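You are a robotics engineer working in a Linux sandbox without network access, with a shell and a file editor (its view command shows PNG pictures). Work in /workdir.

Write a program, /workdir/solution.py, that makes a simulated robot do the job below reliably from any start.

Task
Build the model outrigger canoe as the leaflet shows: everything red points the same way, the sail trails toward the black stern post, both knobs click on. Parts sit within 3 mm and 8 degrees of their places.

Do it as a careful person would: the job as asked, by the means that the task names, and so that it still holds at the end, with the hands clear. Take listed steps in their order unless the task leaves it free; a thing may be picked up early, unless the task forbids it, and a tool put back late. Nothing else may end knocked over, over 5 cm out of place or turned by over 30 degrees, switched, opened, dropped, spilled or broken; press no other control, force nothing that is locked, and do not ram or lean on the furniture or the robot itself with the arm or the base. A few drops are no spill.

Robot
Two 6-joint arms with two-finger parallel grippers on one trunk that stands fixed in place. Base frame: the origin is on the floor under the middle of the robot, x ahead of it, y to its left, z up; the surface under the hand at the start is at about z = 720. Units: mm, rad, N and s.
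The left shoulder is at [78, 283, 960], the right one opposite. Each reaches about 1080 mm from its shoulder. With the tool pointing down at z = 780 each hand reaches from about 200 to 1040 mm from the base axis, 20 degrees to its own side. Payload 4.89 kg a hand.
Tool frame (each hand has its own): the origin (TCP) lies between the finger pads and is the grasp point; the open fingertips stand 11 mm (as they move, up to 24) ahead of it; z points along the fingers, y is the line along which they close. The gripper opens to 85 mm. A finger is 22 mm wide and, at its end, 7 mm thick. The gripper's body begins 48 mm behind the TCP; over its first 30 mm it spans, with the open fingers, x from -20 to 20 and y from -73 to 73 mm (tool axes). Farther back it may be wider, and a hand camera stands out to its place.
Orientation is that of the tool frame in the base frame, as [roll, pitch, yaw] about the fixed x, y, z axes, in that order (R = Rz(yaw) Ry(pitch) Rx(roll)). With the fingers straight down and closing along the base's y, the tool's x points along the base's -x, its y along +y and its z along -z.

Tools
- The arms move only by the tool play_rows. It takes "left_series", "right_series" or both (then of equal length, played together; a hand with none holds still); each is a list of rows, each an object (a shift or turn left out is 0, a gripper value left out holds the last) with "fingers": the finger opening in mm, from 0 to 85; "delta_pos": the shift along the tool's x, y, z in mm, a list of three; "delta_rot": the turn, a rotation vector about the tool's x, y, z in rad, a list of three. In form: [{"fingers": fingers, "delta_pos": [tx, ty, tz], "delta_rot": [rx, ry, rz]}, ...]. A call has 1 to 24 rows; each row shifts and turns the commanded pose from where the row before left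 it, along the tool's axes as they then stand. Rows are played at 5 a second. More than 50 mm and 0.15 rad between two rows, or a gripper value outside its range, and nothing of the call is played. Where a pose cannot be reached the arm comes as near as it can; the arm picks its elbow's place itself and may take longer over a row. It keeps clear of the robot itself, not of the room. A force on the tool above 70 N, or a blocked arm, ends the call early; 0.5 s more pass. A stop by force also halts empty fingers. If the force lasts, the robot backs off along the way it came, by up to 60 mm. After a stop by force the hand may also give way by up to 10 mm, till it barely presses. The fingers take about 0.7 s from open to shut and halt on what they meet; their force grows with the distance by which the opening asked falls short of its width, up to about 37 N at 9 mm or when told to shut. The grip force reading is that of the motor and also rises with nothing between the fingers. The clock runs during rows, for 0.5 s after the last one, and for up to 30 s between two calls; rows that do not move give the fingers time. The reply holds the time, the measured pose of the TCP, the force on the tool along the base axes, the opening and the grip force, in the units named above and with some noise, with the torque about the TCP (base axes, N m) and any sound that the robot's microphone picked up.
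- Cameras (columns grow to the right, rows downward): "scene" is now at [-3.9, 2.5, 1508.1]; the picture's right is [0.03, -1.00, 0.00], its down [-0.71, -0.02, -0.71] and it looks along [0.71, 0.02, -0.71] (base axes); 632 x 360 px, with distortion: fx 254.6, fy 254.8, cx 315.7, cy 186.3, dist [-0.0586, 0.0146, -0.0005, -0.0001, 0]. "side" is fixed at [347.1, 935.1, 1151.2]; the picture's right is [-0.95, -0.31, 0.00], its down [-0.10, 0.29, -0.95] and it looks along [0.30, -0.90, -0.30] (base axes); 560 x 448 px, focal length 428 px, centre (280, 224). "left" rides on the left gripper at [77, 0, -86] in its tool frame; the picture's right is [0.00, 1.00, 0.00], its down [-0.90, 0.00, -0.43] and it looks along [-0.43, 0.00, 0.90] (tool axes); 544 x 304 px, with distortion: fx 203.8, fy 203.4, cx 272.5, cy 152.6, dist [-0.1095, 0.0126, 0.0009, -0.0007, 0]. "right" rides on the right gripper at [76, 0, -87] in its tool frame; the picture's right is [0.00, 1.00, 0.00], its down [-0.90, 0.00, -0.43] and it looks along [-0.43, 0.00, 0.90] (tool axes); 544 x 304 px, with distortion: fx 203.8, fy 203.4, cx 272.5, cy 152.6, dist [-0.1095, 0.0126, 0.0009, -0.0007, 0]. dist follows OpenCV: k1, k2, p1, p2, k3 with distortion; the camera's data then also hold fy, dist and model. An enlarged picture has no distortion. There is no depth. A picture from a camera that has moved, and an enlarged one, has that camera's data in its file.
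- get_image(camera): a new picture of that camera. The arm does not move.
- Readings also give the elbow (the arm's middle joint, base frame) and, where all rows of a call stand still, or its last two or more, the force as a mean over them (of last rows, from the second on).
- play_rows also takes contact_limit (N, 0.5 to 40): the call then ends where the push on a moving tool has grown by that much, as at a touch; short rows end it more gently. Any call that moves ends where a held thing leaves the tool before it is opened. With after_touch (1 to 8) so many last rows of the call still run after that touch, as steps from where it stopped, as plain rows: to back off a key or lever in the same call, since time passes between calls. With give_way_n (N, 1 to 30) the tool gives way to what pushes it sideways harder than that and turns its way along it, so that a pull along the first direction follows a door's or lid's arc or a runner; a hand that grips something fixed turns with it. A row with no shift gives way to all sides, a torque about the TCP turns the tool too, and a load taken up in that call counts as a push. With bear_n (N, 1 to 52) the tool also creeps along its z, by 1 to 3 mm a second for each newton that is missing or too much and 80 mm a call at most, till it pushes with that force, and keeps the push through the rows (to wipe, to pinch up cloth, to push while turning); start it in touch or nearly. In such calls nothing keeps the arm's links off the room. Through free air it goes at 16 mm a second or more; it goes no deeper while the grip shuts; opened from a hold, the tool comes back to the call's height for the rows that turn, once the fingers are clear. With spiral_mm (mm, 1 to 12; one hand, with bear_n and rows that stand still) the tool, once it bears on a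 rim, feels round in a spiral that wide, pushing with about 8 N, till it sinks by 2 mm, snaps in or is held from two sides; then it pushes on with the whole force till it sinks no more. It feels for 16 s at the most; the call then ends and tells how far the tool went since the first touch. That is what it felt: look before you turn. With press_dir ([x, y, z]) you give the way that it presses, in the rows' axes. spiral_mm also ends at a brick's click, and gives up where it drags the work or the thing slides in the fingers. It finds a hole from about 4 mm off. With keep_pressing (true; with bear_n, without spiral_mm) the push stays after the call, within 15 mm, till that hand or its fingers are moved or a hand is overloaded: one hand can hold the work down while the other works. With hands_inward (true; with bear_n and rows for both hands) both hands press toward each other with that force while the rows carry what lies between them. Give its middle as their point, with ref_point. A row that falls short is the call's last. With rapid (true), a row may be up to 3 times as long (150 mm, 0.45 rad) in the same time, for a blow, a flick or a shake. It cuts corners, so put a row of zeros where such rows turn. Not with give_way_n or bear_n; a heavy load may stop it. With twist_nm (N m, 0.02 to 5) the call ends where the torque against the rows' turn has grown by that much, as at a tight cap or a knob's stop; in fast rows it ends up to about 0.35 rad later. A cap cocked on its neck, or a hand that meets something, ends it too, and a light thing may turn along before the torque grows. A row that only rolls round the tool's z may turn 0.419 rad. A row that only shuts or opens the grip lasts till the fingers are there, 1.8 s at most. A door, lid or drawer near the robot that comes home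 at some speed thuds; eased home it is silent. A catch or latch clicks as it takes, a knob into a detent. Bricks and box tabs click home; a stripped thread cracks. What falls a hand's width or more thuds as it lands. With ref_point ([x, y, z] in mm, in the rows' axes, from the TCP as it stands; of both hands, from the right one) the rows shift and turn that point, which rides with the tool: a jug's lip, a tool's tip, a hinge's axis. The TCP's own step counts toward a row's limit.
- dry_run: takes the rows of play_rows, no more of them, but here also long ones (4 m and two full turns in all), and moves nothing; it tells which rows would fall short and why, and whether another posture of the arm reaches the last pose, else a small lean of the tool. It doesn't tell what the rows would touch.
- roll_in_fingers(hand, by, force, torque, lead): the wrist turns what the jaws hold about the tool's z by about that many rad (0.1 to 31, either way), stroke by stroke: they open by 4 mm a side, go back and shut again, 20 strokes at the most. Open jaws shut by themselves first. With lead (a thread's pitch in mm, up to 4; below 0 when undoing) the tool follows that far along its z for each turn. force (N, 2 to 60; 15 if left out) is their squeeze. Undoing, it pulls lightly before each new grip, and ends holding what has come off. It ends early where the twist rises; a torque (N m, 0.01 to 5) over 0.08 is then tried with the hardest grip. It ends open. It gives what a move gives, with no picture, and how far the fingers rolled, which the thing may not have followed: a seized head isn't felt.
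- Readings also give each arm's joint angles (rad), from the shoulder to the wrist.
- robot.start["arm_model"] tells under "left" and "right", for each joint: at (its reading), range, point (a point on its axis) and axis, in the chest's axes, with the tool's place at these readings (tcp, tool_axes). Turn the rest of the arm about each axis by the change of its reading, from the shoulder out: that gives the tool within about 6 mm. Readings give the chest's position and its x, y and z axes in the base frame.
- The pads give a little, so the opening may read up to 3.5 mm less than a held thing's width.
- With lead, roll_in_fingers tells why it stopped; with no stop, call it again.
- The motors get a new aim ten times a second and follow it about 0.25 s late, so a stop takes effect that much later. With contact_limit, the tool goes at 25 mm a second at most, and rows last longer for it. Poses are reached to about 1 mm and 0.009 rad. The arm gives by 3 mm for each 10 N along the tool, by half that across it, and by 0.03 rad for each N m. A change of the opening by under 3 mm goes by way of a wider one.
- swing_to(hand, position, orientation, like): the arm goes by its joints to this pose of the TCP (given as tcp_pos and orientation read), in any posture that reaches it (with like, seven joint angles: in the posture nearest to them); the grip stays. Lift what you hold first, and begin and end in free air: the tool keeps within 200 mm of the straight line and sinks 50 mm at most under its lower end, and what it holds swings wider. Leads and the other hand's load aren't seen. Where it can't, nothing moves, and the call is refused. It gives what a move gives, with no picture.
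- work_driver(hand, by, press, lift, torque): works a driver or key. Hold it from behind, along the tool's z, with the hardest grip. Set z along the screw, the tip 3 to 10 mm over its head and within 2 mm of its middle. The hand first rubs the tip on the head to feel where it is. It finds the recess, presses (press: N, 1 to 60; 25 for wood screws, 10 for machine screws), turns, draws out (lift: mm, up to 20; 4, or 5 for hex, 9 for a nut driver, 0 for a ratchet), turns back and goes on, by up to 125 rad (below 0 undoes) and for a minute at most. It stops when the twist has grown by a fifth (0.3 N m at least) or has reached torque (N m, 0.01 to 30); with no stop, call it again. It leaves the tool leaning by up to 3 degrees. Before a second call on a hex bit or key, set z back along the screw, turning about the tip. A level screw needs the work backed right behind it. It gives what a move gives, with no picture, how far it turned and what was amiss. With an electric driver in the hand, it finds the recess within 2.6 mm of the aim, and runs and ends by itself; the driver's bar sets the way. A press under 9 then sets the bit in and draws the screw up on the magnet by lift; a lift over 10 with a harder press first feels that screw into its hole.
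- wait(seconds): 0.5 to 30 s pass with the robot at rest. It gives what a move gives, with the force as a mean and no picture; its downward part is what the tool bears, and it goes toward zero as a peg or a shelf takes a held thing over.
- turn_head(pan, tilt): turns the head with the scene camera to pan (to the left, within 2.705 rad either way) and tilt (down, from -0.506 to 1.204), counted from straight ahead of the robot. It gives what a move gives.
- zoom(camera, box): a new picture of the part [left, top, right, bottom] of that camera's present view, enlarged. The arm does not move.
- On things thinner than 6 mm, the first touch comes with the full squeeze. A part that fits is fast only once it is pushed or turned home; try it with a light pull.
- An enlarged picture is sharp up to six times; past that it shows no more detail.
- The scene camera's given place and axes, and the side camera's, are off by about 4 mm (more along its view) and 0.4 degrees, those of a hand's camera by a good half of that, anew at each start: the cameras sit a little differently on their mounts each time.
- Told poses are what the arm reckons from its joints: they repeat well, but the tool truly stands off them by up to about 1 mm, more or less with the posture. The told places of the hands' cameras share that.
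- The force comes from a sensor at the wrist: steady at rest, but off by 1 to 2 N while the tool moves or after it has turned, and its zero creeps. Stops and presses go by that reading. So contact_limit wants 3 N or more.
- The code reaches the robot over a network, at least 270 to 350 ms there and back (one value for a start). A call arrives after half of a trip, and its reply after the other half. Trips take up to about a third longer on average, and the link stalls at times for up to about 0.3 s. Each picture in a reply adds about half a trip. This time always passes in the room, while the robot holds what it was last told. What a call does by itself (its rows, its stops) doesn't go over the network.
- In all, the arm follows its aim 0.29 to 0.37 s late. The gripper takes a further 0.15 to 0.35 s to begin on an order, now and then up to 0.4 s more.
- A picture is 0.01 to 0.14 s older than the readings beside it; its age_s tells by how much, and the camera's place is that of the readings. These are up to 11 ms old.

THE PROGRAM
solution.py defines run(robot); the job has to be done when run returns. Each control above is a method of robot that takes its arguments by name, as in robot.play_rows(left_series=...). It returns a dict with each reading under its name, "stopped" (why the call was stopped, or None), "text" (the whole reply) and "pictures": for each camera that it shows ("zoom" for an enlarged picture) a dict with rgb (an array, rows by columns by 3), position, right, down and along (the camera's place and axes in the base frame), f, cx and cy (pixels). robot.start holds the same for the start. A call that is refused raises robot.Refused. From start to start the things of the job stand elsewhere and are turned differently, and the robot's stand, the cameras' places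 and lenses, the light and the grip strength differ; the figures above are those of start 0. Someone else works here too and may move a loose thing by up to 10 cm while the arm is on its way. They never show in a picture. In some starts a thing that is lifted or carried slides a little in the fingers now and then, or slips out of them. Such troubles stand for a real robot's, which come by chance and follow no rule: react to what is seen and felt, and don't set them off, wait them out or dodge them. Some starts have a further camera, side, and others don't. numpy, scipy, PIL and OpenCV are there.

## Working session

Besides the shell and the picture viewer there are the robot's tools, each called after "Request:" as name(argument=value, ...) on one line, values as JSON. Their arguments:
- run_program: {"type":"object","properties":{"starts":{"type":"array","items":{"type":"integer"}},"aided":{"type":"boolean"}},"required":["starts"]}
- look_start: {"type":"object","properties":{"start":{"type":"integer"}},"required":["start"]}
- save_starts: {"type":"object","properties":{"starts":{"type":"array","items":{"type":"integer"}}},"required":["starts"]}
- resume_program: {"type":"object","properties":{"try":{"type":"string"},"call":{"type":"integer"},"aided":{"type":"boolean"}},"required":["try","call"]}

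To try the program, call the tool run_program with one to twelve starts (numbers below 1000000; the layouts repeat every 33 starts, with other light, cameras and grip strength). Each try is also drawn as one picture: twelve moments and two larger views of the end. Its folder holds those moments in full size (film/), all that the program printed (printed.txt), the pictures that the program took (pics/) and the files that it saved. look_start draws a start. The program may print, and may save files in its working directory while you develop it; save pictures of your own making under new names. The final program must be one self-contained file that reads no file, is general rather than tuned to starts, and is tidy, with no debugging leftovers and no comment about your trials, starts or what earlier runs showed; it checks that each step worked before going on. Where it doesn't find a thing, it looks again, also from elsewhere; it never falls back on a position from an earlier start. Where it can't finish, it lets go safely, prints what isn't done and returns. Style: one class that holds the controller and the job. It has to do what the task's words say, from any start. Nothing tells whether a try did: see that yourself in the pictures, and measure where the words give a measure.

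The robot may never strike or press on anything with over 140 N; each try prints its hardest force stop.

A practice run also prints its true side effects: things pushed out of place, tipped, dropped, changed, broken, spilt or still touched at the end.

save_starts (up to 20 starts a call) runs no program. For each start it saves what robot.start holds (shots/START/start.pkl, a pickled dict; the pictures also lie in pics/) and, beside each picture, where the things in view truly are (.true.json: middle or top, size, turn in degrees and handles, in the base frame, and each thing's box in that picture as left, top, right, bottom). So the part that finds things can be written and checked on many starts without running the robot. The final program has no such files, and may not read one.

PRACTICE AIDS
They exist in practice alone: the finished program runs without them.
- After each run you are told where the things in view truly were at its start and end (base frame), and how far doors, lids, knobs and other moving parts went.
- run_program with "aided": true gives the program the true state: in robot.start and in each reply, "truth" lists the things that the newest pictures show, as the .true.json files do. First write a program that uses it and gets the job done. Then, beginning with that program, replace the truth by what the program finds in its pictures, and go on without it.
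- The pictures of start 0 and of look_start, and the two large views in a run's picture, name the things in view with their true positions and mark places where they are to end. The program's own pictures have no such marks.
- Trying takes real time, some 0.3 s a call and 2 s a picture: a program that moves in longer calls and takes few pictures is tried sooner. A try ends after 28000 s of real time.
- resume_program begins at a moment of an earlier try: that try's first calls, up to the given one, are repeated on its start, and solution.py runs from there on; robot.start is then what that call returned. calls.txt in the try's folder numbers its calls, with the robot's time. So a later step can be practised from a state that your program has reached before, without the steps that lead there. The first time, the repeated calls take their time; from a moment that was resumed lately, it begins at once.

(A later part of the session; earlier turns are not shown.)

View /workdir/runs/031_start158/film.png

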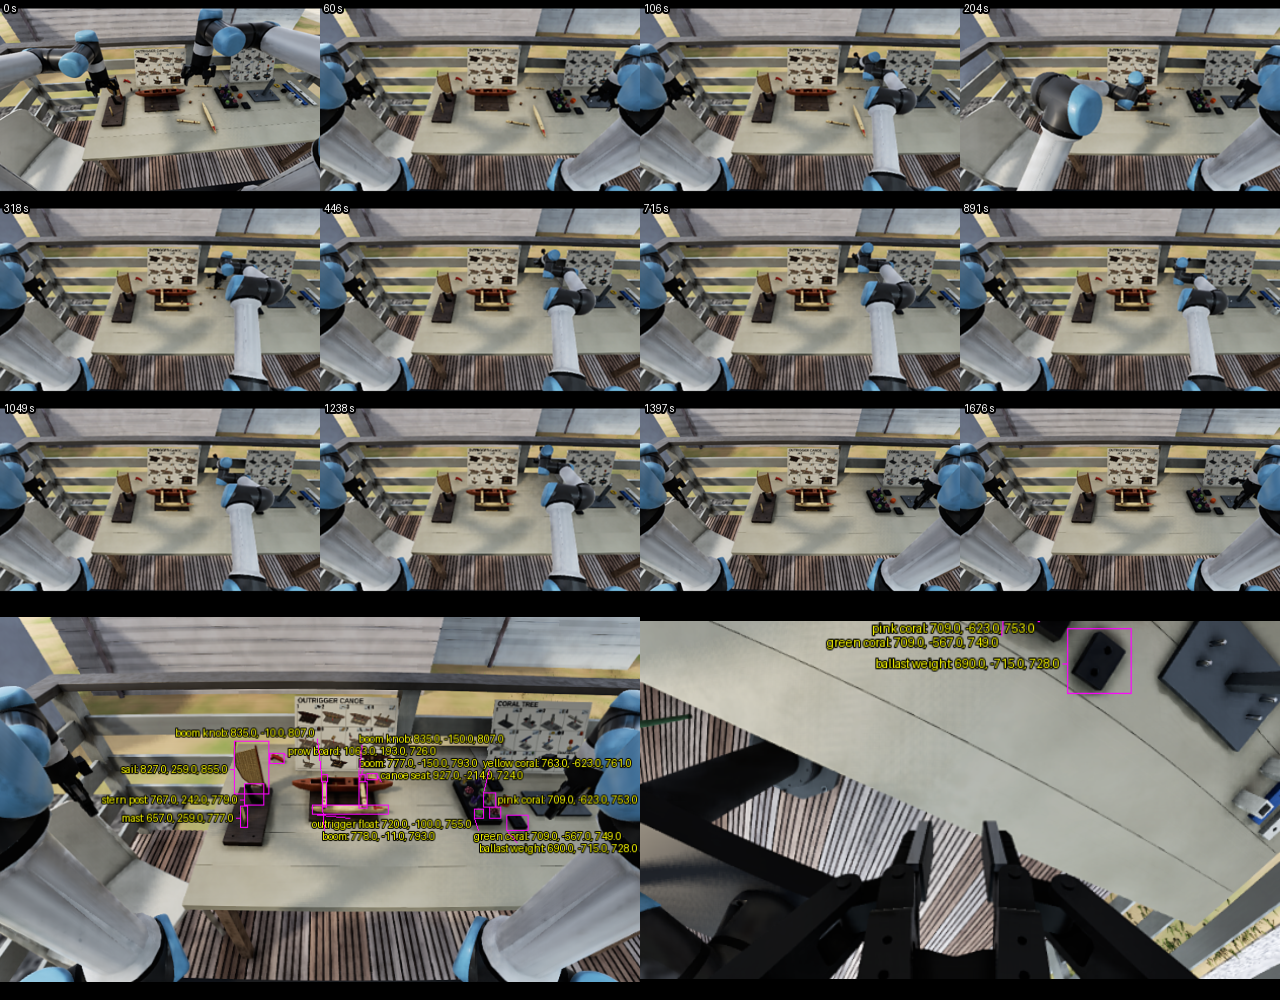

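```bash
cd /workdir && for r in 022_start26 023_start26 023_start59; do echo == $r; cat runs/$r/printed.txt | tail -5; grep -A8 "STEP 7" runs/$r/log.txt | cut -c1-200; grep -i "leaflet" runs/$r/log.txt | head -5; done; cat dev/off.py; cat dev/res.sh; cat src/21_find.py
```

```text
== 022_start26
the right hand fell short
the mast does not go home
the canoe is built
== 023_start26
the canoe is built
[181 t=466 c=89] STEP 7 seat
[187 t=480 c=90] PICK seat right cost 3.5 None w 62 tilt 1 at [ 927.  -214.2  724.3] b 0.81 err [-0.  -0.2  0.3]
[190 t=487 c=90]   grasped right w 62.1 miss [0.5,0.1,1.5] [0.3,0.0,0.2]° F [-0.2, 0.1, 2.9]
[195 t=496 c=91]  hand [-0.5,0.0,0.2] [-0.1,0.6,0.1]° s0.81 w 62.1 err0 [ 0.2  0.5 -0.1] err [ 0.2  0.  -0.4] yaw -90 tilt 0 | hull [0.2,-0.3,-0.4] s0.72
      off [0.0,-0.1,21.2] [0.0,0.7,0.1]° F [-0.4, 0.1, 0.4]
[198 t=502 c=91]  hand [0.0,0.0,0.2] [0.0,-0.2,0.0]° s0.87 w 62.1 err0 [ 0.   0.1 -0.8] err [-0.   0.1 -1. ] yaw -90 tilt 1 | hull [-0.1,-0.3,-0.3] s0.75
      off [0.0,0.0,-0.6] [0.0,0.0,0.1]° F [-0.2, 0.9, 0.5]
[201 t=508 c=92]   VERIFY True [0.0,-0.1,-0.8] [0.0,0.7,-0.1]° b 0.90 seen 0.98 goal-truth [0.1 0.2 0.9] yaw -90 tilt 0 | hull [-0.1,0.2,-0.2] s0.74
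[201 t=508 c=92] STEP 8 prow board
    fixture leaflet []
    fixture leaflet ['0.67', '0.67']
    leaflet [981.4 -99.3 720.3] [ -0.1   0.1 -90.3] err None
== 023_start59
the canoe is built
[154 t=360 c=64] STEP 7 seat
[161 t=378 c=69] EXAMINED seat close [687. 272. 758.] merits ['-0.06', '-0.08'] at [664.9 234.4 797.6] up [-1. -0.  0.]  err [-262.1  448.4   73.6] yaw -78 tilt 0
    fixture hull ['0.62', '0.62']
    fixture block ['0.90']
    fixture leaflet ['0.52']
    fixture rack ['0.80']
[171] t=388 cpu=79 looked round missing ['seat']
    hull [836.6 -80.  720.5] [ -0.    0.  -89.8] err None
    block [715.6 258.7 720.5] [  0.    0.1 -90.8] err None
    fixture leaflet []
    fixture leaflet ['0.61', '0.61']
    leaflet [985.  -98.5 720.6] [ -0.1   0.1 -90.3] err None
    fixture leaflet ['0.52']
    leaflet [ 983.6 -100.1  720.6] [ -0.1   0.  -90. ] err None
"offline helpers: load the fragments as class Builder"
import glob,pickle,sys,time,os
sys.path.insert(0,'/workdir/dev')
from mont import mont
_src=''.join(open(f).read() for f in sorted(glob.glob('/workdir/src/*.py')))
if 'class CanoeBuilder' not in _src: _src=open('/workdir/src/00_head.py').read()+'class CanoeBuilder:\n'+''.join(open(f).read() for f in sorted(glob.glob('/workdir/src/2*.py')))
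open('/tmp/_all.py','w').write(_src); exec(compile(_src,'/tmp/_all.py','exec'))
np.set_printoptions(suppress=True,precision=2,linewidth=200)
def bare():
    b=CanoeBuilder.__new__(CanoeBuilder); b.random=np.random.default_rng(0); return b
def told(p): return axes_frame(p['position'],np.array(p['down']),np.array(p['along']))
NAMES={'outrigger float':'float','boom knob':'knob','canoe seat':'seat'}
def true_pose(t):
    n=NAMES.get(t['name'],t['name']); sh={'canoe hull':HULL,'parts block':BLOCK,'leaflet':LEAFLET,'plug rack':RACK}.get(n) or SHAPES.get(n)
    if sh is None: return n,None,[]
    R=frame(t['centre'],Z*np.radians(t['yaw'])); m=frame(-middle_of(sh))
    if t['tilt']>60: return n,sh,[R@frame(turn=a*np.pi/2)@m for a in (X,-X,Y)]
    return n,sh,[R@frame(turn=Y*np.radians(t['tilt'])*(-1 if n=='sail' else 1))@m]
def draw(b,view,items,scale=2,crop=True,size=None,text=None):
    im=cv2.resize((view.level[:,:,::-1]**.8*255).astype(np.uint8),None,fx=scale,fy=scale,interpolation=cv2.INTER_CUBIC); A=[]
    for k,(sh,T) in enumerate(items):
        px=b.outline(view,sh,T,items[:k]+items[k+1:])[1]; px=np.rint((px+.5)*scale-.5).astype(int); A.append(px)
        im[px[:,1],px[:,0]]=(0,255,0) if k==0 else (255,128,0)
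    if crop and len(A[0]):
        lo=np.maximum(A[0].min(0)-25,0); hi=A[0].max(0)+25; im=im[lo[1]:hi[1],lo[0]:hi[0]].copy()
    if size:
        k=min(size[0]/im.shape[1],size[1]/im.shape[0])
        if abs(k-1)>.15 and scale==2: return draw(b,view,items,min(2*k,6)*1.001,crop,size,text)
        im=im[:size[1],:size[0]].copy()
    if text: cv2.putText(im,text,(2,12),0,.42,(0,0,0),3); cv2.putText(im,text,(2,12),0,.42,(0,255,255),1)
    return im

def unpack(p):
    if p is None: return None
    return SimpleNamespace(**{k:(KINDS[v] if k=='kind' else v) for k,v in p.items()})
def restore(w):
    b=bare()
    for k in ('state','aim','mount','trim','table','fixtures'): setattr(b,k,w[k])
    b.loose=[unpack(p) for p in w['loose']]; b.built={k:unpack(p) for k,p in w['built'].items()}; b.held=unpack(w['held'])
    b.lenses={c:{k:(np.zeros(v,np.uint8) if k=='rgb' else v) for k,v in l.items()} for c,l in w['lenses'].items()}
    for k,v in w.get('extra',{}).items(): setattr(b,k,v)
    return b
def load(run,n):
    "-> builder (as before that view was used), view, record"
    run=run if '/' in run else glob.glob(f'/workdir/runs/{run}')[0]
    d=pickle.load(open(f'{run}/v/{n:03d}.pkl','rb')); b=restore(d['world'])
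    L=sorted(int(os.path.basename(f)[:-4]) for f in glob.glob(run+'/v/*.pkl'))
    pic=dict(d['pic'],rgb=cv2.imread(sorted(glob.glob(run+'/pics/*_zoom.png'),key=lambda f:int(os.path.basename(f).split('_')[0]))[-len(L):][L.index(n)])[:,:,::-1].copy())
    v=b.make_view(pic,d['pose'],[])
    for hand in SIDE:
        if hand==d['camera'] or (b.held and b.held.hand==hand): v.blinds.append((finger_shape(b.opening(hand)),b.tool(hand)))
    return b,v,d
def views(run):
    run=glob.glob(f'/workdir/runs/{run}')[0]
    return [int(os.path.basename(f)[:-4]) for f in sorted(glob.glob(run+'/v/*.pkl'))]
def show(b,v,scale=1.5,text=None):
    im=cv2.resize((v.level[:,:,::-1]**.8*255).astype(np.uint8),None,fx=scale,fy=scale,interpolation=cv2.INTER_CUBIC)
    for p in [*b.loose,*b.built.values()]:
        px=b.outline(v,p.kind.shape,p.pose,[])[1]; px=np.rint((px+.5)*scale-.5).astype(int)
        if len(px):
            im[px[:,1],px[:,0]]=(0,255,0)
            if p in [q for q in b.loose if q is p]:
                for c,t in (((0,0,0),3),((0,255,255),1)): cv2.putText(im,'%s %.2f'%(p.kind.name[:5],p.belief),tuple(int(a) for a in px.min(0)-(5,3)),0,.36,c,t)
    for n,T in b.fixtures.items():
        px=b.outline(v,FIXTURES[n],T,[])[1]; px=np.rint((px+.5)*scale-.5).astype(int); im[px[:,1],px[:,0]]=(255,128,0)
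    if text:
        for c,t in (((0,0,0),3),((255,255,255),1)): cv2.putText(im,text,(2,12),0,.42,c,t)
    return im
_load=load
def load(run,n):
    "old runs: rebuild the rigid camera mount"
    b,v,d=_load(run,n)
    if isinstance(b.trim,dict):
        for m in views(run)[7:9]:
            if m<n:
                c,w,e=_load(run,m); h=e['camera']; b.mount=dict(b.mount); b.mount[h]=inv(c.tool(h))@c.told_pose(e['pic'])@b.trim[h]
        if d['camera'] in SIDE: v.pose=b.tool(d['camera'])@b.mount[d['camera']]
        b.trim=b.trim['scene']
        for k,p in b.built.items(): p.pose=b.place_of(k)
    return b,v,d
def dd(a,b_,R=None):
    R=(a if R is None else R)[:3,:3]
    return '%s %s°'%(np.round(R.T@(b_[:3,3]-a[:3,3]),1).tolist(),np.round(np.degrees(R.T@turn_of(b_@inv(a))),1).tolist())
def at_truth(kind,pose,d):
    c=apply(pose,middle_of(kind.shape))
    e=min([np.array(t['centre'])-c for t in d['truth'] if NAMES.get(t['name'],t['name'])==kind.name],key=norm)
    return frame(e)@pose
def rectify(b,v,P,xs,zs,y=0,k=6,gain=1,gamma=.5,shape=None,step=10):
    "picture laid on the plane y of pose P; x right, z up"
    gx,gz=np.meshgrid(np.arange(xs[0]*k,xs[1]*k)/k,np.arange(zs[1]*k,zs[0]*k,-1)/k)
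    px=b.project(v,apply(P,np.stack([gx,0*gx+y,gz],2))).astype(np.float32)
    im=(np.clip(cv2.remap(v.level,px,None,cv2.INTER_CUBIC)*gain,0,1)[:,:,::-1]**gamma*255).astype(np.uint8).copy()
    for x in range(int(np.ceil(xs[0]/step))*step,xs[1],step):
        im[::4,(x-xs[0])*k]=(0,255,255); cv2.putText(im,str(x),((x-xs[0])*k+1,10),0,.33,(0,255,255),1)
    for z in range(int(np.floor(zs[0]/step))*step+step,zs[1],step):
        im[(zs[1]-z)*k,::4]=(0,255,255); cv2.putText(im,str(z),(0,(zs[1]-z)*k-1),0,.33,(0,255,255),1)
    if shape:
        q=b.outline(v,shape,P,[])[1]; eye=apply(inv(P),v.pose[:3,3]); r=b.rays(v,q)@P[:3,:3]; p=eye+r*((y-eye[1])/r[:,1:2])
        for a in p: cv2.circle(im,(int((a[0]-xs[0])*k),int((zs[1]-a[2])*k)),0,(0,0,255))
    return im
#!/bin/bash
# res.sh RUN CALL LAST [RUN CALL LAST ...]: builds a program that goes on from the STEP checkpoint at that call
cd /workdir; echo "RESUME = []" > /tmp/res_args.py
while [ $# -gt 0 ]; do echo "RESUME.append(('/workdir/runs/$1/v/at$2.w', $3))" >> /tmp/res_args.py; grep "^\[$2 .*STEP" runs/$1/log.txt; grep "^ *$2[ :.]" runs/$1/calls.txt | cut -c1-80; shift 3; done
python3 dev/build.py dev/dbg.py dev/t_job.py /tmp/res_args.py dev/t_res.py $EXTRA

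    @staticmethod
    def told_pose(picture):
        return axes_frame(picture["position"], np.array(picture["down"]), np.array(picture["along"]))

    def look(self, camera, points, margin=1.15, detail=2.8):
        """An enlarged view from this camera that takes in these points, at up to detail pixels a mm."""
        lens = self.lenses[camera]
        pose = self.tool(camera) @ self.mount[camera] if camera in SIDE else self.told_pose(lens) @ self.trim
        local = apply(inv(pose), points)
        flat = np.clip(local[:, :2] / np.maximum(local[:, 2:], 10), (-1.2, -0.8), (1.2, 0.8))
        (k1, k2), square = lens.get("dist", (0, 0))[:2], (flat ** 2).sum(1, keepdims=True)
        pixels = flat * (1 + k1 * square + k2 * square ** 2) * lens["f"] + (lens["cx"], lens["cy"])
        size = np.array(lens["rgb"].shape[1::-1])
        share = max(*np.ptp(pixels, axis=0) / size * margin, lens["f"] / norm(local.mean(0)) / detail)
        half = size / 2 * np.clip(share, 1 / 6, 0.85)
        middle = np.clip((pixels.min(0) + pixels.max(0)) / 2, half, size - half)
        reply = self.robot.zoom(camera=camera, box=np.r_[middle - half, middle + half].round(1).tolist())
        blinds = [(finger_shape(self.opening(hand)), self.tool(hand)) for hand in SIDE
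                  if hand == camera or (self.held and hand == self.held.hand)]
        return self.make_view(reply["pictures"]["zoom"], pose, blinds)

    def calibrate(self, hand):
        """Finds how the hand's camera truly sits, from its view of the fingers."""
        self.travel(hand, axes_frame((470, 220 * SIDE[hand], self.table + 270), Y, np.array([-0.5, 0, -1])))
        for width, needed in ((80, 0.65), (60, 0.6), (70, 0.5)):
            self.set_fingers(hand, width)
            fingers, tool = finger_shape(self.opening(hand)), self.tool(hand)
            view = self.look(hand, apply(tool, corners_of(fingers[:2])), 1.15, 6)
            view.blinds = []
            for play in (5, 3, 2):
                fits = [self.fit([view], fingers[:2], tool, [play] * 3 + [0.002] * 3, [(fingers[2:], tool)],
                                 view.pose) for _ in range(3)]
                found = max(fits, key=lambda found: found.support)
                tool = found.pose
            if found.support > needed:
                self.mount[hand] = inv(tool) @ view.pose
                return
        raise RuntimeError(f"the {hand} camera does not show the fingers")

    # ------------------------------------------------------------ finding things

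    def votes(self, view):
        """How much each pixel looks pale, red, brown and dark, against the table around it."""
        if view.votes is None:
            shrink = np.clip(0.25 / self.detail_of(view), 0.03, 0.6)
            small = cv2.resize(view.tint, None, fx=shrink, fy=shrink, interpolation=cv2.INTER_AREA)
            pixels = (np.argwhere(np.ones(small.shape[:2]))[:, ::-1] + 0.5) / shrink
            slab = self.trace(view, pixels, self.bodies())[1] == DARK
            light = small.reshape(-1, 3) - np.outer(slab, TINT[DARK] * X)
            light = light[light[:, 0] >= np.percentile(light[:, 0], 80) - 1.5]
            usual = np.r_[np.median(light[:, 0]), np.percentile(light[:, 1:], 35, axis=0)]
            plain = (abs(small - usual)[..., 1:] < (0.45, 0.25)).all(2) & (small[..., 0] > usual[0] - 1.1)
            plain = cv2.morphologyEx(plain.astype(np.uint8), cv2.MORPH_OPEN, np.ones((11, 11))) > 0
            nearest = ndimage.distance_transform_edt(~plain, return_distances=False, return_indices=True)
            gain = np.array([40, 120, 120], np.float32)
            ground = np.clip(small[tuple(nearest)] * gain + 128, 0, 255).astype(np.uint8)
            ground = cv2.medianBlur(np.pad(ground, ((12, 12), (12, 12), (0, 0)), "symmetric"), 25)[12:-12, 12:-12]
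            ground = cv2.resize((ground - np.float32(127.5)) / gain, tuple(view.size))
            ground[..., 0] = np.maximum(ground[..., 0], usual[0] - 0.3)
            light, yellow, red = cv2.split(cv2.GaussianBlur(view.tint - ground, (0, 0), 0.8))
            ruddy, scarlet = ramp(red - 0.3 * yellow, 0.12, 0.22), ramp(red - 0.4 * yellow, 0.62, 0.85)
            pale = ramp(yellow, 0.09, 0.22) * (1 - ruddy)
            view.votes = cv2.merge([pale, scarlet, ruddy - scarlet, ramp(-light, 0.6, 1.2) * (1 - ruddy - pale)])
        return view.votes

    def cover(self, view, shape, pose):
        """Pixels spread over a shape as this view shows it, their depths and colours, and its area."""
        drawn = self.project(view, apply(pose, corners_of(shape)))
        pixels = np.stack(np.meshgrid(*np.linspace(drawn.min(0), drawn.max(0), 40).T), 2).reshape(-1, 2)
        depth, colour, _ = self.trace(view, pixels, [(shape, pose)])
        own = colour != TABLE
        area = np.prod(np.ptp(drawn, axis=0) / 39 / view.f) * (depth[own] ** 2).sum()
        return pixels[own], depth[own], colour[own], area

    def propose(self, view, shape, pose, turns, place, known=False):
        """Turns and slides a shape over a place, to where the colours suit it; (merit, pose), best first."""
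        votes = self.votes(view)
        if view.known is not known:
            view.known = known
            view.merits = 1.2 * votes + 0.6 * votes[..., :3].sum(2, keepdims=True) + 0.3 * votes[..., 3:] - 0.8
            view.merits[known] = view.merits[[0, -1]] = view.merits[:, [0, -1]] = -0.05
        pixels, depth, colour, area = self.cover(view, shape, pose)
        few = self.random.permutation(len(pixels))[:int(700 / np.sqrt(len(turns) + 8))]
        points = view.pose[:3, 3] + self.rays(view, pixels[few]) * depth[few, None]
        pivot, layers = frame(apply(pose, middle_of(shape))), np.minimum(colour[few], DARK) - 1
        target, results = self.project(view, place), [(0.0, pose)]
        for turn in turns if len(few) else ():
            change = pivot @ frame(turn=Z * turn) @ inv(pivot)
            turned = apply(change, points)
            drawn = self.project(view, turned)
            columns, rows = (np.clip(along + (aim + 0.5 - along[:, None]), 0, size - 1).astype(int)
                             for along, aim, size in zip(drawn.T, target, view.size))
            merits = view.merits[rows, columns, layers].mean(1)
            anchor = turned[merits.argmax()]
            shift = self.on_level(view, target, anchor[2])[0] - anchor
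            results.append((merits.max() * area, frame(shift) @ change @ pose))
        return sorted(results, key=lambda result: -result[0])

    def check(self, view, shape, pose, spread, others, pivot=None):
< truncated lines 240-292 >
...       colour = self.trace(view, pixels, self.bodies() + self.keep_out() + view.blinds)[1]
        spots = apply(inv(self.fixtures["hull"]), self.on_level(view, pixels, self.table))[:, :2]
        outside = ((spots < WORK_AREA[0]) | (spots > WORK_AREA[1])).any(1)
        mask = (outside | (colour != TABLE)).reshape(rows.shape).astype(np.uint8)
        bare = (~outside & (colour == DARK)).reshape(rows.shape).astype(np.uint8)
        return [cv2.resize(layer, tuple(view.size)) for layer in (mask - bare, mask)]

    def discover(self, view, names):
        """Adds parts of these kinds for the coloured patches that nothing known accounts for."""
        votes, tried, masks = self.votes(view), [], None
        brush = np.ones((2 * int(1.5 * self.detail_of(view)) + 3,) * 2, np.uint8)
        coloured, dark = (cv2.morphologyEx((layer > 0.5).astype(np.uint8), cv2.MORPH_OPEN, brush[1:-1, 1:-1]) > 0
                          for layer in (votes[..., :3].sum(2), votes[..., 3] * ("stern post" in names)))
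        for _ in range(14):
            masks = masks or [cv2.dilate(mask, brush) > 0 for mask in self.explained(view)]
            places = [place for place in self.blobs(view, (coloured & ~masks[0]) | (dark & ~masks[1]), 50)
                      if all(norm(place - other) > 8 for other in tried)]
            if not places:
                return
            tried.append(places[0])
            part = self.identify(view, names, places[0], masks[0] | (dark & masks[1]))
            if part:
                self.loose.append(part)
                masks = None

    def identify(self, view, names, place, known):
        """The part of one of these kinds that lies at a place, if any fits."""
        ground, guesses = frame((*place[:2], self.ground_under(place))), []
        for kind in (KINDS[name] for name in names):
            count = 24 + int(np.ptp(corners_of(kind.shape), axis=0).max() / 6)
            for number, rest in enumerate(kind.rests):
                turns = headings(kind, rest, count)
                usual = number < kind.usual
                for _, pose in self.propose(view, kind.shape, ground @ rest, turns, place, known)[:min(len(turns), 3)]:
                    merit, pose = self.propose(view, kind.shape, pose, np.array([-2, 0, 2]) / count, place, known)[0]
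                    guesses.append((merit * (1 if usual else 0.8), kind, pose, usual))
        guesses.sort(key=lambda guess: -guess[0])
        best, part, tried = 0, None, []
        for merit, kind, pose, usual in guesses:
            if merit > max(0.6 * guesses[0][0], 40) and tried.count(kind.name) < 3:
                tried.append(kind.name)
                found = self.check_lying(view, kind, pose, self.bodies())
                if found.belief > max(0.45, best / merit) and found.seen > 0.6 and self.is_vacant(kind, found.pose):
                    best = found.belief * merit
                    part = sighting(kind, found.pose, found.belief * found.seen, usual and kind.name not in self.upset)
        return part

    def missing(self):
        """The kinds of which fewer parts are known for sure than the kit has."""
        sure = [part for part in self.loose if part.belief > SURE]
        known = [part.kind.name for part in (*sure, *self.built.values(), self.held) if part]
        return [name for name, kind in KINDS.items() if known.count(name) < kind.count]

    def forget(self, part):
        self.loose = [other for other in self.loose if other is not part]

    def observe(self, view, target=None):
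        """Brings what is known about the things in this view up to date; of a target more is asked."""
        for name, pose in list(self.fixtures.items()):
            if name != "hull":
                found = self.fit([view], FIXTURES[name], pose, (3, 3, 0.1, 1e-3, 1e-3, 0.01), self.bodies(name))
                if found.support > 0.5 and found.count > 120:
                    self.fixtures[name] = found.pose
        doubtful = []
        for part in sorted(self.loose, key=lambda part: part.belief):
            found = self.check_lying(view, part.kind, part.pose, self.bodies(part))
            if found.seen > 0.45 and found.belief > 0.36:
                faded = part is target and found.belief < 0.7 * part.belief
                part.pose, part.belief = found.pose, max(part.belief, found.belief * found.seen)
                if found.seen > 0.75 and (faded or part.belief < SURE + 0.05):
                    self.forget(part)
                    doubtful.append(part)
            elif found.seen > 0.45 and (part is target or found.belief < 0.3):
                self.forget(part)
        for name, place in IN_BLOCK:
            if "block" in self.fixtures and name in self.missing():
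                found = self.check_lying(view, KINDS[name], self.fixtures["block"] @ place, self.bodies())
                if found.seen > 0.6 and found.belief > 0.36 and self.is_vacant(KINDS[name], frame(Z * 6) @ found.pose):
                    self.loose.append(sighting(KINDS[name], found.pose, found.belief + 0.1, plain=True))
        built = [part.kind.name for part in self.built.values()]
        alike = [name for name in ("float", "boom", "seat", "strut", "knob", "prow board")
                 if built.count(name) < KINDS[name].count]
        self.discover(view, sorted({*alike, *self.missing()}))
        self.loose += [part for part in doubtful if self.is_vacant(part.kind, frame(Z * 3) @ part.pose)]

    def guess_fixture(self, view, shape, colour):
        """The likeliest poses of a large thing, going by the patches of its colour."""
        mask = cv2.morphologyEx((colour > 0.5).astype(np.uint8), cv2.MORPH_OPEN, np.ones((7, 7), np.uint8))
        guesses = []
        for place in [place for place in self.blobs(view, mask, 1500) if 400 < place[0] < 1200][:6]:
            pose = frame((*place[:2], self.table)) @ frame(-middle_of(shape) * (1, 1, 0))
            for _, pose in self.propose(view, shape, pose, np.arange(36) * np.pi / 18, place)[:3]:
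                for _ in range(2):
                    merit, pose = self.propose(view, shape, pose, (-0.06, 0, 0.06), place)[0]
                guesses.append((merit, pose))
        return [pose for _, pose in sorted(guesses, key=lambda guess: -guess[0])[:8]]

    def confirm_fixture(self, view, name, shape, poses):
        """Fits a large thing's edges from these poses, and keeps the best fit if it is a clear one."""
        for play, keep in ((14, 4), (10, 2), (4, 1)):
            fits = [self.fit([view], shape, pose, (play, play, 0.1, 1e-3, 1e-3, play / 200), self.bodies(name))
                    for pose in poses if self.in_picture(view, apply(pose, corners_of(shape))).mean() > 0.7]
            fits.sort(key=lambda found: -found.support)
            poses = [found.pose for found in fits[:keep]]
        self.trace_fixture(name, fits)
        if not fits or fits[0].support < CLEAR_FIT[name]:
            return False
        self.move_fixture(name, poses[0])
        return True

    def find_fixture(self, view, name):
        """Looks for a large thing where it last was and where colours suggest, then all over its side."""
        shape, votes = FIXTURES[name], self.votes(view)
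        poses = [self.fixtures[name]] if name in self.fixtures else []
        if name == "hull":
            return self.confirm_fixture(view, name, shape, poses + self.guess_fixture(
                view, shape, votes[..., 1:3].sum(2)))
        if name == "block" and not poses:
            shape = BLOCK + [solid(piece.colour, apply(place, piece.points))
                             for kind, place in IN_BLOCK[:3] for piece in SHAPES[kind]]
            poses = self.guess_fixture(view, shape, votes[..., 1:].sum(2))
        spots = product(*map(range, *BESIDE[name], (40, 40)), [0])
        return "hull" in self.fixtures and (self.confirm_fixture(view, name, shape, poses) or self.confirm_fixture(
            view, name, FIXTURES[name], [self.fixtures["hull"] @ frame(spot) for spot in spots]))

    def move_fixture(self, name, pose):
        if name == "hull":
            for part in self.built.values():
                part.pose = pose @ inv(self.fixtures[name]) @ part.pose
        self.fixtures[name] = pose

    def overview(self):
        """Finds the hull, the parts block, the leaflet and the rack with the head's camera."""
        for hand in SIDE:
            self.park(hand)
        unseen = list(FIXTURES)
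        field = [(600, 600, self.table), (600, -650, self.table), (1100, 0, self.table + 250)]
        for pan in (0.0, 0.25, -0.25, 0.05):
            if unseen:
                self.state = self.robot.turn_head(pan=pan, tilt=0.8)
                self.lenses["scene"] = self.robot.get_image(camera="scene")["pictures"]["scene"]
                view = self.look("scene", apply(frame(turn=Z * pan), field), 1.0)
                unseen = [name for name in unseen if not self.find_fixture(view, name)]
        for name in ("hull", "block", "leaflet"):
            if name not in self.fixtures:
                raise RuntimeError(f"the {name} is not to be seen")

    def look_round(self):
        self.overview()
        self.survey()

    def survey(self):
        """Looks the whole table over with the head's camera."""
        for ys, x in product(((-130, 400), (-400, -60)), (-280, 30, 340)):
            corners = list(product((x - 260, x + 260), ys, [0]))
            self.observe(self.look("scene", apply(self.fixtures["hull"], corners), 1.0))
        if "sail" in self.missing() and step_of("mast") in self.built:
            self.find_on_peg([self.view_canoe()], KINDS["sail"], self.place_of(step_of("sail")))

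    def peer(self, point, distance, without=None, earlier=()):
        """Brings a hand's camera to a clear view of a point, unlike the earlier views; tells which hand."""
        ways = [(0, 0), *product((0.25, 0.5, 0.75, 1.0), np.arange(12) * np.pi / 6)]
        slants = np.array([slant for slant, _ in ways])
        outward = np.array([(np.sin(s) * np.cos(a), np.sin(s) * np.sin(a), np.cos(s)) for s, a in ways])
        near_gap, far_gap = (gap_to_bodies(point + outward[:, None] * steps[:, None], np.ones(len(steps)),
                                           self.bodies(without), np.full(len(ways), float(ROOMY)))
                             for steps in (np.arange(10, 30, 4), np.arange(30, distance, 8)))
        cameras = np.array([axes_frame(point + way * distance * far, Y, -way) @ spin @ frame(turn=X * -0.12)
                            for way in outward for far in (1, 1.4) for spin in spins(12)])
        alike = sum(outward @ unit(view.pose[:3, 3] - point) > 0.8 for view in earlier)
        demerits = (np.repeat(4 * slants + 8 * (near_gap < 0) + 0.5 * (ROOMY - far_gap) + 10 * alike, 24)
                    + np.tile(np.repeat((0, 2), 12), len(ways)))
        choices = []
        for hand in SIDE:
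            tools = cameras @ inv(self.mount[hand])
            joints, good = joints_for(hand, tools)
            good[good] = self.room(hand, joints[good], self.load_balls(hand)) >= ROOMY
            effort = 0.6 * norm((joints - self.joints(hand)) * JOINT_COST, axis=1)
            effort += norm(point - arm_root(hand)) / 50 + self.random.uniform(0, 0.5, len(tools))
            choices += [(demerits[i] + effort[i], hand, tools[i]) for i in np.flatnonzero(good)]
        if not choices:
            raise RuntimeError("no camera can be brought to look there")
        _, hand, tool = min(choices, key=lambda choice: choice[0])
        self.park(OTHER[hand])
        self.travel(hand, tool)
        return hand

    def inspect(self, point, radius):
        """Takes a close look at the table around a point."""
        hand = self.peer(point, 110 + radius)
        self.observe(self.look(hand, ring(point, radius), 1.0))

    def measure_hull(self):
        """Measures the hull from close by, and corrects the head's camera and its findings by that."""
        for _ in range(3):
            rough = self.fixtures["hull"]
            hand = self.peer(apply(rough, (0, -45, DECK)), 230)
            view = self.look(hand, apply(rough, corners_of(HULL)), 1.05)
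            found = self.check(view, HULL, rough, (8, 8, 0.1, 1e-4, 1e-4, 0.02), self.bodies("hull"))
            if found.belief > 0.4:
                break
        else:
            raise RuntimeError("the hull cannot be measured")
        head = self.told_pose(self.lenses["scene"])
        before, self.fixtures["hull"] = head @ self.trim, found.pose
        self.trim = inv(head) @ found.pose @ inv(rough) @ before
        view = self.view_canoe()
        self.trim = inv(head) @ view.pose
        for _, pose in self.bodies("hull"):
            pixel = self.project(view, apply(view.pose @ inv(before), pose[:3, 3]))
            pose[:3, 3] = self.on_level(view, pixel, pose[2, 3])[0]

    def measure_table(self, hand):
        """Finds the table's height by a light touch of the fingertips at a free spot."""
        tip = fingertip(0) - 0.7
        tool = axes_frame(self.free_spots()[0] + Z * tip, Y, -Z)
        self.set_fingers(hand, 0)
        self.travel(hand, frame(Z * 60) @ tool)
        self.glide(hand, frame(Z * 12) @ tool)
        if not self.feel(hand, frame(Z * -15) @ tool, 1.0, 4):
            raise RuntimeError("the table is not where it is seen")
        rise = self.tool(hand)[2, 3] - tip - self.table
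        self.table += rise
        self.fixtures = {name: frame(Z * rise) @ pose for name, pose in self.fixtures.items()}
        for part in self.loose:
            part.pose = frame(Z * rise) @ part.pose
        self.glide(hand, frame(Z * 60) @ tool)

    def search(self, names):
        """Looks for parts with the hands' cameras, first where the head's camera cannot see."""
        spots = apply(self.fixtures["hull"], list(product(*map(range, *WORK_AREA, (30, 30)), [8])))
        eye = np.array(self.lenses["scene"]["position"])
        sight = spots[:, None] + unit(eye - spots)[:, None] * np.arange(0, 380, 8)[:, None]
        hidden = gap_to_bodies(sight, np.full(sight.shape[1], 8), self.bodies(), np.ones(len(spots))) < 0
        taken = gap_to_bodies(sight[:, :1], [7], [(LEAFLET, self.fixtures["leaflet"])], np.ones(len(spots))) < 0
        promise = np.where(hidden, 1.0, 0.03) * ~taken
        promise[[self.ground_under(spot) > self.table for spot in spots]] *= 0.2
        for part in self.loose:
            if part.belief <= SURE:
                promise[norm(spots - part.pose[:3, 3], axis=1) < 90] += 4 if part.kind.name in names else 1
        near = cdist(spots, spots) < 110
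        while set(names) & set(self.missing()) and (near @ promise).max() > 0.25:
            best = (near @ promise * ~taken).argmax()
            promise[near[best]] = 0
            self.succeeds(self.inspect, spots[best], 130)
            for name in names:
                self.resolve_doubts(name)grep: runs/022_start26/log.txt: No such file or directory
grep: runs/022_start26/log.txt: No such file or directory
```

```bash
cd /workdir && cat src/10_robot.py src/22_examine.py; sed -n 175,215p runs/031_start158/calls.txt | cut -c1-160; ls runs/031_start158/pics | sed -n 150,200p
```

```text
class CanoeBuilder:
    """Controls the robot and does the job. A step that goes wrong raises RuntimeError."""

    def __init__(self, robot):
        self.robot, self.state = robot, robot.start
        self.random = np.random.default_rng(0)
        self.lenses = dict(robot.start["pictures"])
        self.aim = {hand: self.tool(hand) for hand in SIDE}
        self.mount = {hand: inv(self.tool(hand)) @ self.told_pose(self.lenses[hand]) for hand in SIDE}
        self.trim = np.eye(4)   # how the head's camera stands off its told place
        self.table = 720.0
        self.heard = ""
        self.fixtures = {}      # name: pose
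        self.loose = []         # sightings of the parts that lie about
        self.trail = []         # where a part was taken hold of or lost during the present try
        self.upset = {}         # name of a kind that had a mishap: where a part may have fallen
        self.built = {}         # number of the step: part
        self.held = None        # hand, kind, grip (the tool's pose in the part's frame), width

    # ------------------------------------------------------------ moving

    def tool(self, hand):
        turn = Rotation.from_euler("xyz", self.state[hand + "_orientation"])
        return frame(self.state[hand + "_tcp_pos"], turn.as_rotvec())

    def joints(self, hand):
        return np.delete(self.state[hand + "_joint angles"], 2)

    def opening(self, hand):
        return float(self.state[hand + "_grip_width"])

    def play(self, hand, rows, **options):
        """Plays rows; False if the robot stopped them."""
        for first in range(0, len(rows), 24):
            self.state = self.robot.play_rows(**{hand + "_series": rows[first:first + 24]}, **options)
            self.heard += str(self.state.get("heard", ""))
            if self.state["stopped"]:
                self.aim[hand] = self.tool(hand)
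                return False
        return True

    def follow(self, hand, poses, **options):
        rows = []
        for pose in poses:
            step = inv(self.aim[hand]) @ pose
            rows.append({"delta_pos": step[:3, 3].tolist(), "delta_rot": turn_of(step).tolist()})
            self.aim[hand] = pose
        return self.play(hand, rows, **options)

    def line(self, start, goal, stride):
        step = inv(start) @ goal
        count = int(max(norm(step[:3, 3]) / stride, norm(turn_of(step)) / 0.14)) + 1
        return [start @ frame(step[:3, 3] * share, turn_of(step) * share)
                for share in np.arange(1, count + 1) / count]

    def move(self, hand, poses):
        """Moves through free air, comes to rest, and corrects the aim by where the hand then stands.

        The arm rounds its poses, so only a part of a small miss is put down to the aim.
        """
        if not self.follow(hand, poses + poses[-1:]):
            raise RuntimeError(f"the {hand} hand was {self.state['stopped']}")
        goal, tool = poses[-1], self.tool(hand)
        shift, turn = (tool - goal)[:3, 3], turn_of(tool @ inv(goal))
        self.aim[hand] = frame(turn=turn - 0.75 * np.clip(turn, -0.006, 0.006)) @ goal
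        self.aim[hand][:3, 3] = tool[:3, 3] - 0.7 * np.clip(shift, -0.6, 0.6)
        if norm(shift) > 6 or norm(turn) > 0.05:
            raise RuntimeError(f"the {hand} hand fell short")

    def glide(self, hand, goal, stride=15):
        self.move(hand, self.line(self.aim[hand], goal, stride))

    def feel(self, hand, goal, stride, limit):
        """Moves straight until something pushes back; tells whether it did."""
        way = unit(goal[:3, 3] - self.aim[hand][:3, 3])
        if self.follow(hand, self.line(self.aim[hand], goal, stride), contact_limit=limit):
            return False
        if "row's line" in self.state["stopped"]:
            self.aim[hand] = frame(way * (way @ (self.tool(hand) - goal)[:3, 3])) @ goal
        return True

    def set_fingers(self, hand, width):
        self.play(hand, [{"fingers": float(width)}, {}])

    def bodies(self, without=None):
        parts = [part for part in (*self.loose, *self.built.values()) if part is not without]
        return ([(FIXTURES[name], pose) for name, pose in self.fixtures.items() if name != without]
                + [(part.kind.shape, part.pose) for part in parts])

    def keep_out(self):
        return [(KEEP_OUT[name], pose) for name, pose in self.fixtures.items() if name in KEEP_OUT]

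    def arm_balls(self, hand, joints, balls):
        tools, centres, radii = arm_frames(hand, joints)
        return np.concatenate([centres, carried(tools, balls)], 1), np.r_[radii, balls[:, 3]]

    def load_balls(self, hand):
        """Balls around the gripper as it is now and around what it holds."""
        balls = hand_balls(round(self.opening(hand)))
        if self.held and self.held.hand == hand:
            load = part_balls(self.held.kind.name)
            return np.r_[balls, np.c_[apply(inv(self.held.grip), load[:, :3]), load[:, 3]]]
        return balls

    def room(self, hand, joints, balls, without=None):
        """The gap between the arm, in each of these postures, and the things on the table."""
        centres, radii = self.arm_balls(hand, joints, balls)
        over_table = (centres[..., 2] - radii).min(1) - self.table - 36
        return gap_to_bodies(centres, radii, self.bodies(without) + self.keep_out(), over_table)

    def find_path(self, hand, goal):
        """Postures that lead from the present one to the goal without touching anything."""
        start, balls = joints_for(hand, self.aim[hand])[0][0], self.load_balls(hand)
        other, other_radii = self.arm_balls(OTHER[hand], self.joints(OTHER[hand]), self.load_balls(OTHER[hand]))

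        def gaps(joints):
            apart = gap_to_balls(*self.arm_balls(hand, joints, balls), other[0], other_radii)
            least = np.minimum(self.room(hand, joints, balls), apart - 10)
            if self.held and self.held.hand == hand:
                poses = arm_frames(hand, joints)[0] @ inv(self.held.grip)
                return gap_to_own_arm(hand, joints, self.held.kind, poses, least)
            return least

        ends = np.array([start, goal])
        end_gaps = gaps(ends)

        def free(joints):
            away = cdist(joints * JOINT_COST, ends * JOINT_COST)
            return gaps(joints) > np.minimum((end_gaps + 30 * away).min(1), ROOMY) - 1.5

        def between(a, b):
            return np.linspace(a, b, int(norm((b - a) * JOINT_COST) / 0.04) + 2)

        if free(between(start, goal)).all():
            return ends
        for scatter, count in ((0.25, 40), (0.5, 80), (0.9, 120)):
            share = np.clip(self.random.uniform(-0.6, 1.6, (count, 1)), 0, 1)
            nodes = start + share * (goal - start) + (
                self.random.normal(size=(count, 6)) * self.random.uniform(0, scatter, (count, 1)) / JOINT_COST)
            nodes[:, 1] -= self.random.uniform(0, 0.2 + scatter / 2, count)
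            nodes = np.clip(nodes, JOINT_LOW, JOINT_HIGH)
            nodes = np.r_[ends, nodes[free(nodes)]]
            lengths, cleared = cdist(nodes * JOINT_COST, nodes * JOINT_COST) + 0.1, set()
            for _ in range(150):
                previous = dijkstra(lengths, indices=1, return_predecessors=True)[1]
                path = [0]
                while previous[path[-1]] >= 0:
                    path.append(previous[path[-1]])
                if len(path) == 1:
                    break
                for a, b in zip(path, path[1:]):
                    if (a, b) not in cleared and not free(between(nodes[a], nodes[b])).all():
                        lengths[a, b] = lengths[b, a] = np.inf
                        break
                    cleared.add((a, b))
                else:
                    return nodes[path]
        raise RuntimeError(f"no free way for the {hand} arm")

    def travel(self, hand, goal):
        """Takes the hand to a pose by a free way and lets it come to rest."""
        joints, reachable = joints_for(hand, goal)
        if not reachable[0]:
            raise RuntimeError(f"the {hand} arm does not reach")
        path, poses = self.find_path(hand, joints[0]), [self.aim[hand]]
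        for a, b in zip(path, path[1:]):
            fine = np.linspace(0, 1, 60)
            tools = arm_frames(hand, a + fine[:, None] * (b - a))[0]
            turns = Rotation.from_matrix(tools[:, :3, :3])
            effort = np.r_[0, np.cumsum(np.maximum(norm(np.diff(tools[:, :3, 3], axis=0), axis=1) / 44,
                                                   (turns[:-1].inv() * turns[1:]).magnitude() / 0.135))]
            pace = np.r_[0.4, np.ones(int(effort[-1] + 0.2)), 0.4]
            shares = np.interp(np.cumsum(pace) / pace.sum() * effort[-1], effort, fine)
            for pose in arm_frames(hand, a + shares[:, None] * (b - a))[0]:
                poses += self.line(poses[-1], pose, 49)
        self.move(hand, poses[1:])

    def park(self, hand):
        """Takes the hand out to its side, clear of the work and of the head's view."""
        side = SIDE[hand]
        rest = axes_frame((500, 600 * side, self.table + 270), (-0.4 * side, 1, 0), -Z)
        if norm(self.aim[hand][:3, 3] - rest[:3, 3]) > 20:
            joints = joints_for(hand, rest)[0]
            joints[0, 5] = np.clip(self.joints(hand)[5], -2, 2)
            self.travel(hand, arm_frames(hand, joints)[0][0])

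    def colour_clues(self, view):
        """At every other pixel: how far off the known things are, and what speaks for each colour."""
        rows, columns = np.mgrid[:view.size[1]:2, :view.size[0]:2]
        depth, colour, _ = (found.reshape(*rows.shape, -1) for found in self.trace(
            view, np.c_[columns.ravel(), rows.ravel()].astype(float), self.bodies() + view.blinds))
        votes, (light, yellow, red) = self.votes(view)[::2, ::2], cv2.split(view.tint[::2, ::2])
        warmth = np.minimum(yellow + red, np.median(yellow + red) + 0.15)
        brush = np.ones((int(20 * self.detail_of(view)) | 1,) * 2)
        blacker = cv2.morphologyEx(cv2.medianBlur(light + 3 * warmth, 5), cv2.MORPH_BLACKHAT, brush)
        signs = 2 * np.dstack([votes @ LOOKS_LIKE, ramp(blacker, 0.4, 0.8) * votes[..., 3]]) - 1
        expected = (colour == np.arange(PALE, PAD)) | (colour == PAD) | (colour == PAPER)
        return view, depth[..., 0], np.where(expected, np.minimum(signs, 0), signs)

    def colour_merit(self, clues, points, colours):
        """How far the clues bear out that there is something of these colours at these points."""
        merit = -1.0 * (points[..., 2] < self.table)
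        for view, depth, signs in clues:
            pixels = np.clip(self.project(view, points) + 1, 0, view.size - 1).astype(int) // 2
            row, column = pixels[..., 1], pixels[..., 0]
            shown = norm(points - view.pose[:3, 3], axis=-1) < depth[row, column] + 2
            shown &= self.in_picture(view, points)
            merit += np.where(shown, signs[row, column, colours - 1], -0.2) / len(clues)
        return merit

    def guess_poses(self, clues, kind, rest, spots):
        """Unlike poses in which a part best suits the clues: near one of its rests or, without one, anyhow."""
        (marks, colours), random = marks_of(kind.name), self.random
        turns, up = Rotation.from_quat(random.normal(size=(3000, 4))).as_matrix(), np.zeros(3)
        if rest is not None:
            turns = Rotation.from_rotvec(Z * random.uniform(-HALF, HALF, (3000, 1))).as_matrix() @ rest[:3, :3]
            up = rest[2, :3]
        shifts = random.choice(spots, 3000) - np.einsum("nij,nj->ni", turns, random.choice(marks, 3000))
        for play, keep, brood in ((0, 60, 1), (8, 30, 40), (6, 20, 60), (4, 16, 80), (2.5, 16, 80), (1.5, 16, 80)):
            steps = play * random.normal(size=(len(turns), brood, 6)) * np.linspace(0, 1, brood)[:, None]
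            swings = Rotation.from_rotvec(steps[..., 3:].reshape(-1, 3) / (20 + norm(marks, axis=1).max()))
            turns = swings.as_matrix() @ np.repeat(turns, brood, 0)
            shifts = (shifts[:, None] + steps[..., :3]).reshape(-1, 3)
            merit = self.colour_merit(clues, marks @ turns.transpose(0, 2, 1) + shifts[:, None], colours)
            merit = (merit.mean(1) + 0.2 * turns[:, 2] @ up).reshape(-1, brood)
            best = (merit.argmax(1) + brood * np.arange(len(merit)))[np.argsort(-merit.max(1))[:keep]]
            turns, shifts = turns[best], shifts[best]
        points = marks @ turns.transpose(0, 2, 1) + shifts[:, None]
        repeated = np.tril(norm(points - points[:, None], axis=3).max(2) < 4, -1).any(1)
        return [axes_frame(shift, *turn.T[1:]) @ frame(-middle_of(kind.shape))
                for turn, shift in zip(turns[~repeated], shifts[~repeated])][:6]

    def settle(self, kind, pose):
        """The pose in which a part lies flat on its support, if it nearly does."""
        middle = apply(pose, middle_of(kind.shape))
        ground = (*middle[:2], self.ground_under(middle))
        flat = [axes_frame(ground, (pose @ inv(rest @ same))[:3, 1], Z) @ rest @ same
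                for rest, same in product(kind.rests, kind.same)]
        moves = [norm(apply(other - pose, corners_of(kind.shape)), axis=1).max() for other in flat]
        return flat[np.argmin(moves)] if min(moves) < 3.5 else pose

    def best_pose(self, views, clues, kind, guesses):
        """Fits a part from each guess. Edges that are found speak for a pose, the others against it."""
        (marks, colours), others, poses, figures = marks_of(kind.name), self.bodies(), [], []
        spread = np.repeat((1, 1 / min(40, norm(marks, axis=1).max())), 3)
        for pose in guesses:
            for play in (3.5, 1.5):
                pose = self.fit(views, kind.shape, pose, play * spread, others).pose
            checks = [self.check(view, kind.shape, pose, (1, 1, 0.1, 1e-3, 1e-3, 1e-3), others) for view in views]
            poses.append(pose)
            figures.append((sum((found.belief - 0.35) * found.count for found in checks),
                            sum(found.count for found in checks) + 1,
                            self.colour_merit(clues, apply(pose, marks + middle_of(kind.shape)), colours).mean()))
        edges, counts, colour = np.transpose(figures)
        merits = edges / counts.max() + 0.3 * colour
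        self.trace_recognise(kind, list(zip(merits, poses)))
        return merits.max(), poses[merits.argmax()]

    def recognise(self, views, kind, point, radius, guesses):
        """How well, and in what pose near a point, several views show a part."""
        clues, (marks, colours) = [self.colour_clues(view) for view in views], marks_of(kind.name)
        spots = self.random.uniform((-1, -1, 0), 1, (60000, 3)) * (radius, radius, 90) + (*point[:2], self.table)
        chance = np.exp(9 * self.colour_merit(clues, spots, np.bincount(colours).argmax()))
        spots = self.random.choice(spots, 3000, p=chance / chance.sum())
        guesses = sum((self.guess_poses(clues, kind, rest, spots) for rest in (*kind.rests, None)), guesses)
        middle = frame(middle_of(kind.shape))
        rivals = self.best_pose(views, clues, kind, guesses)[1] @ middle @ SQUARE_TURNS
        ups = np.concatenate([rest[2, :3] @ kind.same[:, :3, :3] for rest in kind.rests])
        merits = self.colour_merit(clues, carried(rivals, marks), colours).mean(1)
        merits += 0.3 * (rivals[:, 2, :3] @ ups.T).max(1)
        return self.best_pose(views, clues, kind, rivals[merits > merits.max() - 0.2] @ inv(middle))

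    def find_on_peg(self, views, kind, place):
        """Adds a part that these views show at about this place, wholly or partly down; a sail may trail any way."""
        clues, (marks, colours) = [self.colour_clues(view) for view in views], marks_of(kind.name)
        poses = [place @ frame(Z * share * kind.depth) @ spin @ sag_of(kind)
                 for share in (0, 0.6) for spin in spins(16 if kind.name == "sail" else 1)]
        fits = [self.fit(views, kind.shape, pose, (4, 4, 6, 0.07, 0.07, 0.15), self.bodies(), pose) for pose in poses]
        found = max(fits, key=lambda found: found.support + 0.3 * self.colour_merit(
            clues, apply(found.pose, marks + middle_of(kind.shape)), colours).mean())
        self.last = found
        if found.support > 0.4:
            self.loose.append(sighting(kind, found.pose, plain=kind.name == "sail" and len(views) > 1))

    def examine(self, kind, place, part=None):
        """Looks from three sides for a part that may lie in any way: near a place, or where it was seen."""
        corners, points = corners_of(kind.shape), ring(place, 140)
        if part:
            points = apply(part.pose, corners)
            points += 20 * unit(points - place)
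        radius, views = norm(points - place, axis=1).max(), []
        for _ in range(3):
            views.append(self.look(self.peer(place, 140 + 0.7 * radius, part, views), points, 1.0))
        self.forget(part)
        if part and kind.name == "sail" and part.pose[2, 2] > 0.95:
            return self.find_on_peg(views, kind, frame(part.pose[:3, 3] - Z * 5))
        trusted = [other for name in KINDS for other in self.candidates(name) if other.belief > SURE]
        doubtful, self.loose = [other for other in self.loose if id(other) not in map(id, trusted)], trusted
        merit, pose = self.recognise(views, kind, place, radius, [part.pose] if part else [])
        confirmed = part and part.belief > 0.65 and norm(apply(pose - part.pose, corners), axis=1).max() < 5
        if merit > (0 if confirmed else 0.24 if part else 0.12):
            self.loose.append(sighting(kind, self.settle(kind, pose), 0.6, plain=bool(part)))
        self.loose += [other for other in doubtful if self.is_vacant(other.kind, frame(Z * 3) @ other.pose)]
175 444.2 s play_rows
176 446.0 s play_rows
177 446.4 s zoom
178 448.4 s play_rows
179 448.7 s zoom
180 450.6 s play_rows
181 451.0 s zoom
182 470.8 s play_rows
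183 471.2 s zoom
184 473.2 s play_rows
185 473.5 s zoom
186 475.5 s play_rows
187 475.8 s zoom
188 494.6 s play_rows
189 494.9 s zoom
190 497.4 s play_rows
191 497.8 s zoom
192 504.0 s play_rows
193 507.6 s play_rows
194 507.9 s zoom
195 528.6 s play_rows
196 528.9 s zoom
197 530.9 s play_rows
198 531.2 s zoom
199 533.1 s play_rows
200 533.5 s zoom
201 554.1 s play_rows
202 554.5 s zoom
203 556.5 s play_rows
204 556.8 s zoom
205 558.7 s play_rows
206 559.1 s zoom
207 580.6 s play_rows
208 582.0 s turn_head
209 582.4 s get_image
210 582.9 s zoom
211 584.8 s zoom
212 586.5 s zoom
213 589.6 s zoom
214 592.6 s zoom
215 594.4 s zoom
252_zoom.png
253_zoom.json
253_zoom.png
254_zoom.json
254_zoom.png
255_zoom.json
255_zoom.png
257_zoom.json
257_zoom.png
259_zoom.json
259_zoom.png
261_zoom.json
261_zoom.png
264_zoom.json
264_zoom.png
266_zoom.json
266_zoom.png
268_zoom.json
268_zoom.png
270_zoom.json
270_zoom.png
272_zoom.json
272_zoom.png
274_zoom.json
274_zoom.png
277_zoom.json
277_zoom.png
279_zoom.json
279_zoom.png
281_zoom.json
281_zoom.png
283_zoom.json
283_zoom.png
285_zoom.json
285_zoom.png
287_zoom.json
287_zoom.png
290_zoom.json
290_zoom.png
292_zoom.json
292_zoom.png
294_zoom.json
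294_zoom.png
296_zoom.json
296_zoom.png
298_zoom.json
298_zoom.png
300_zoom.json
300_zoom.png
304_scene.json
304_scene.png
```

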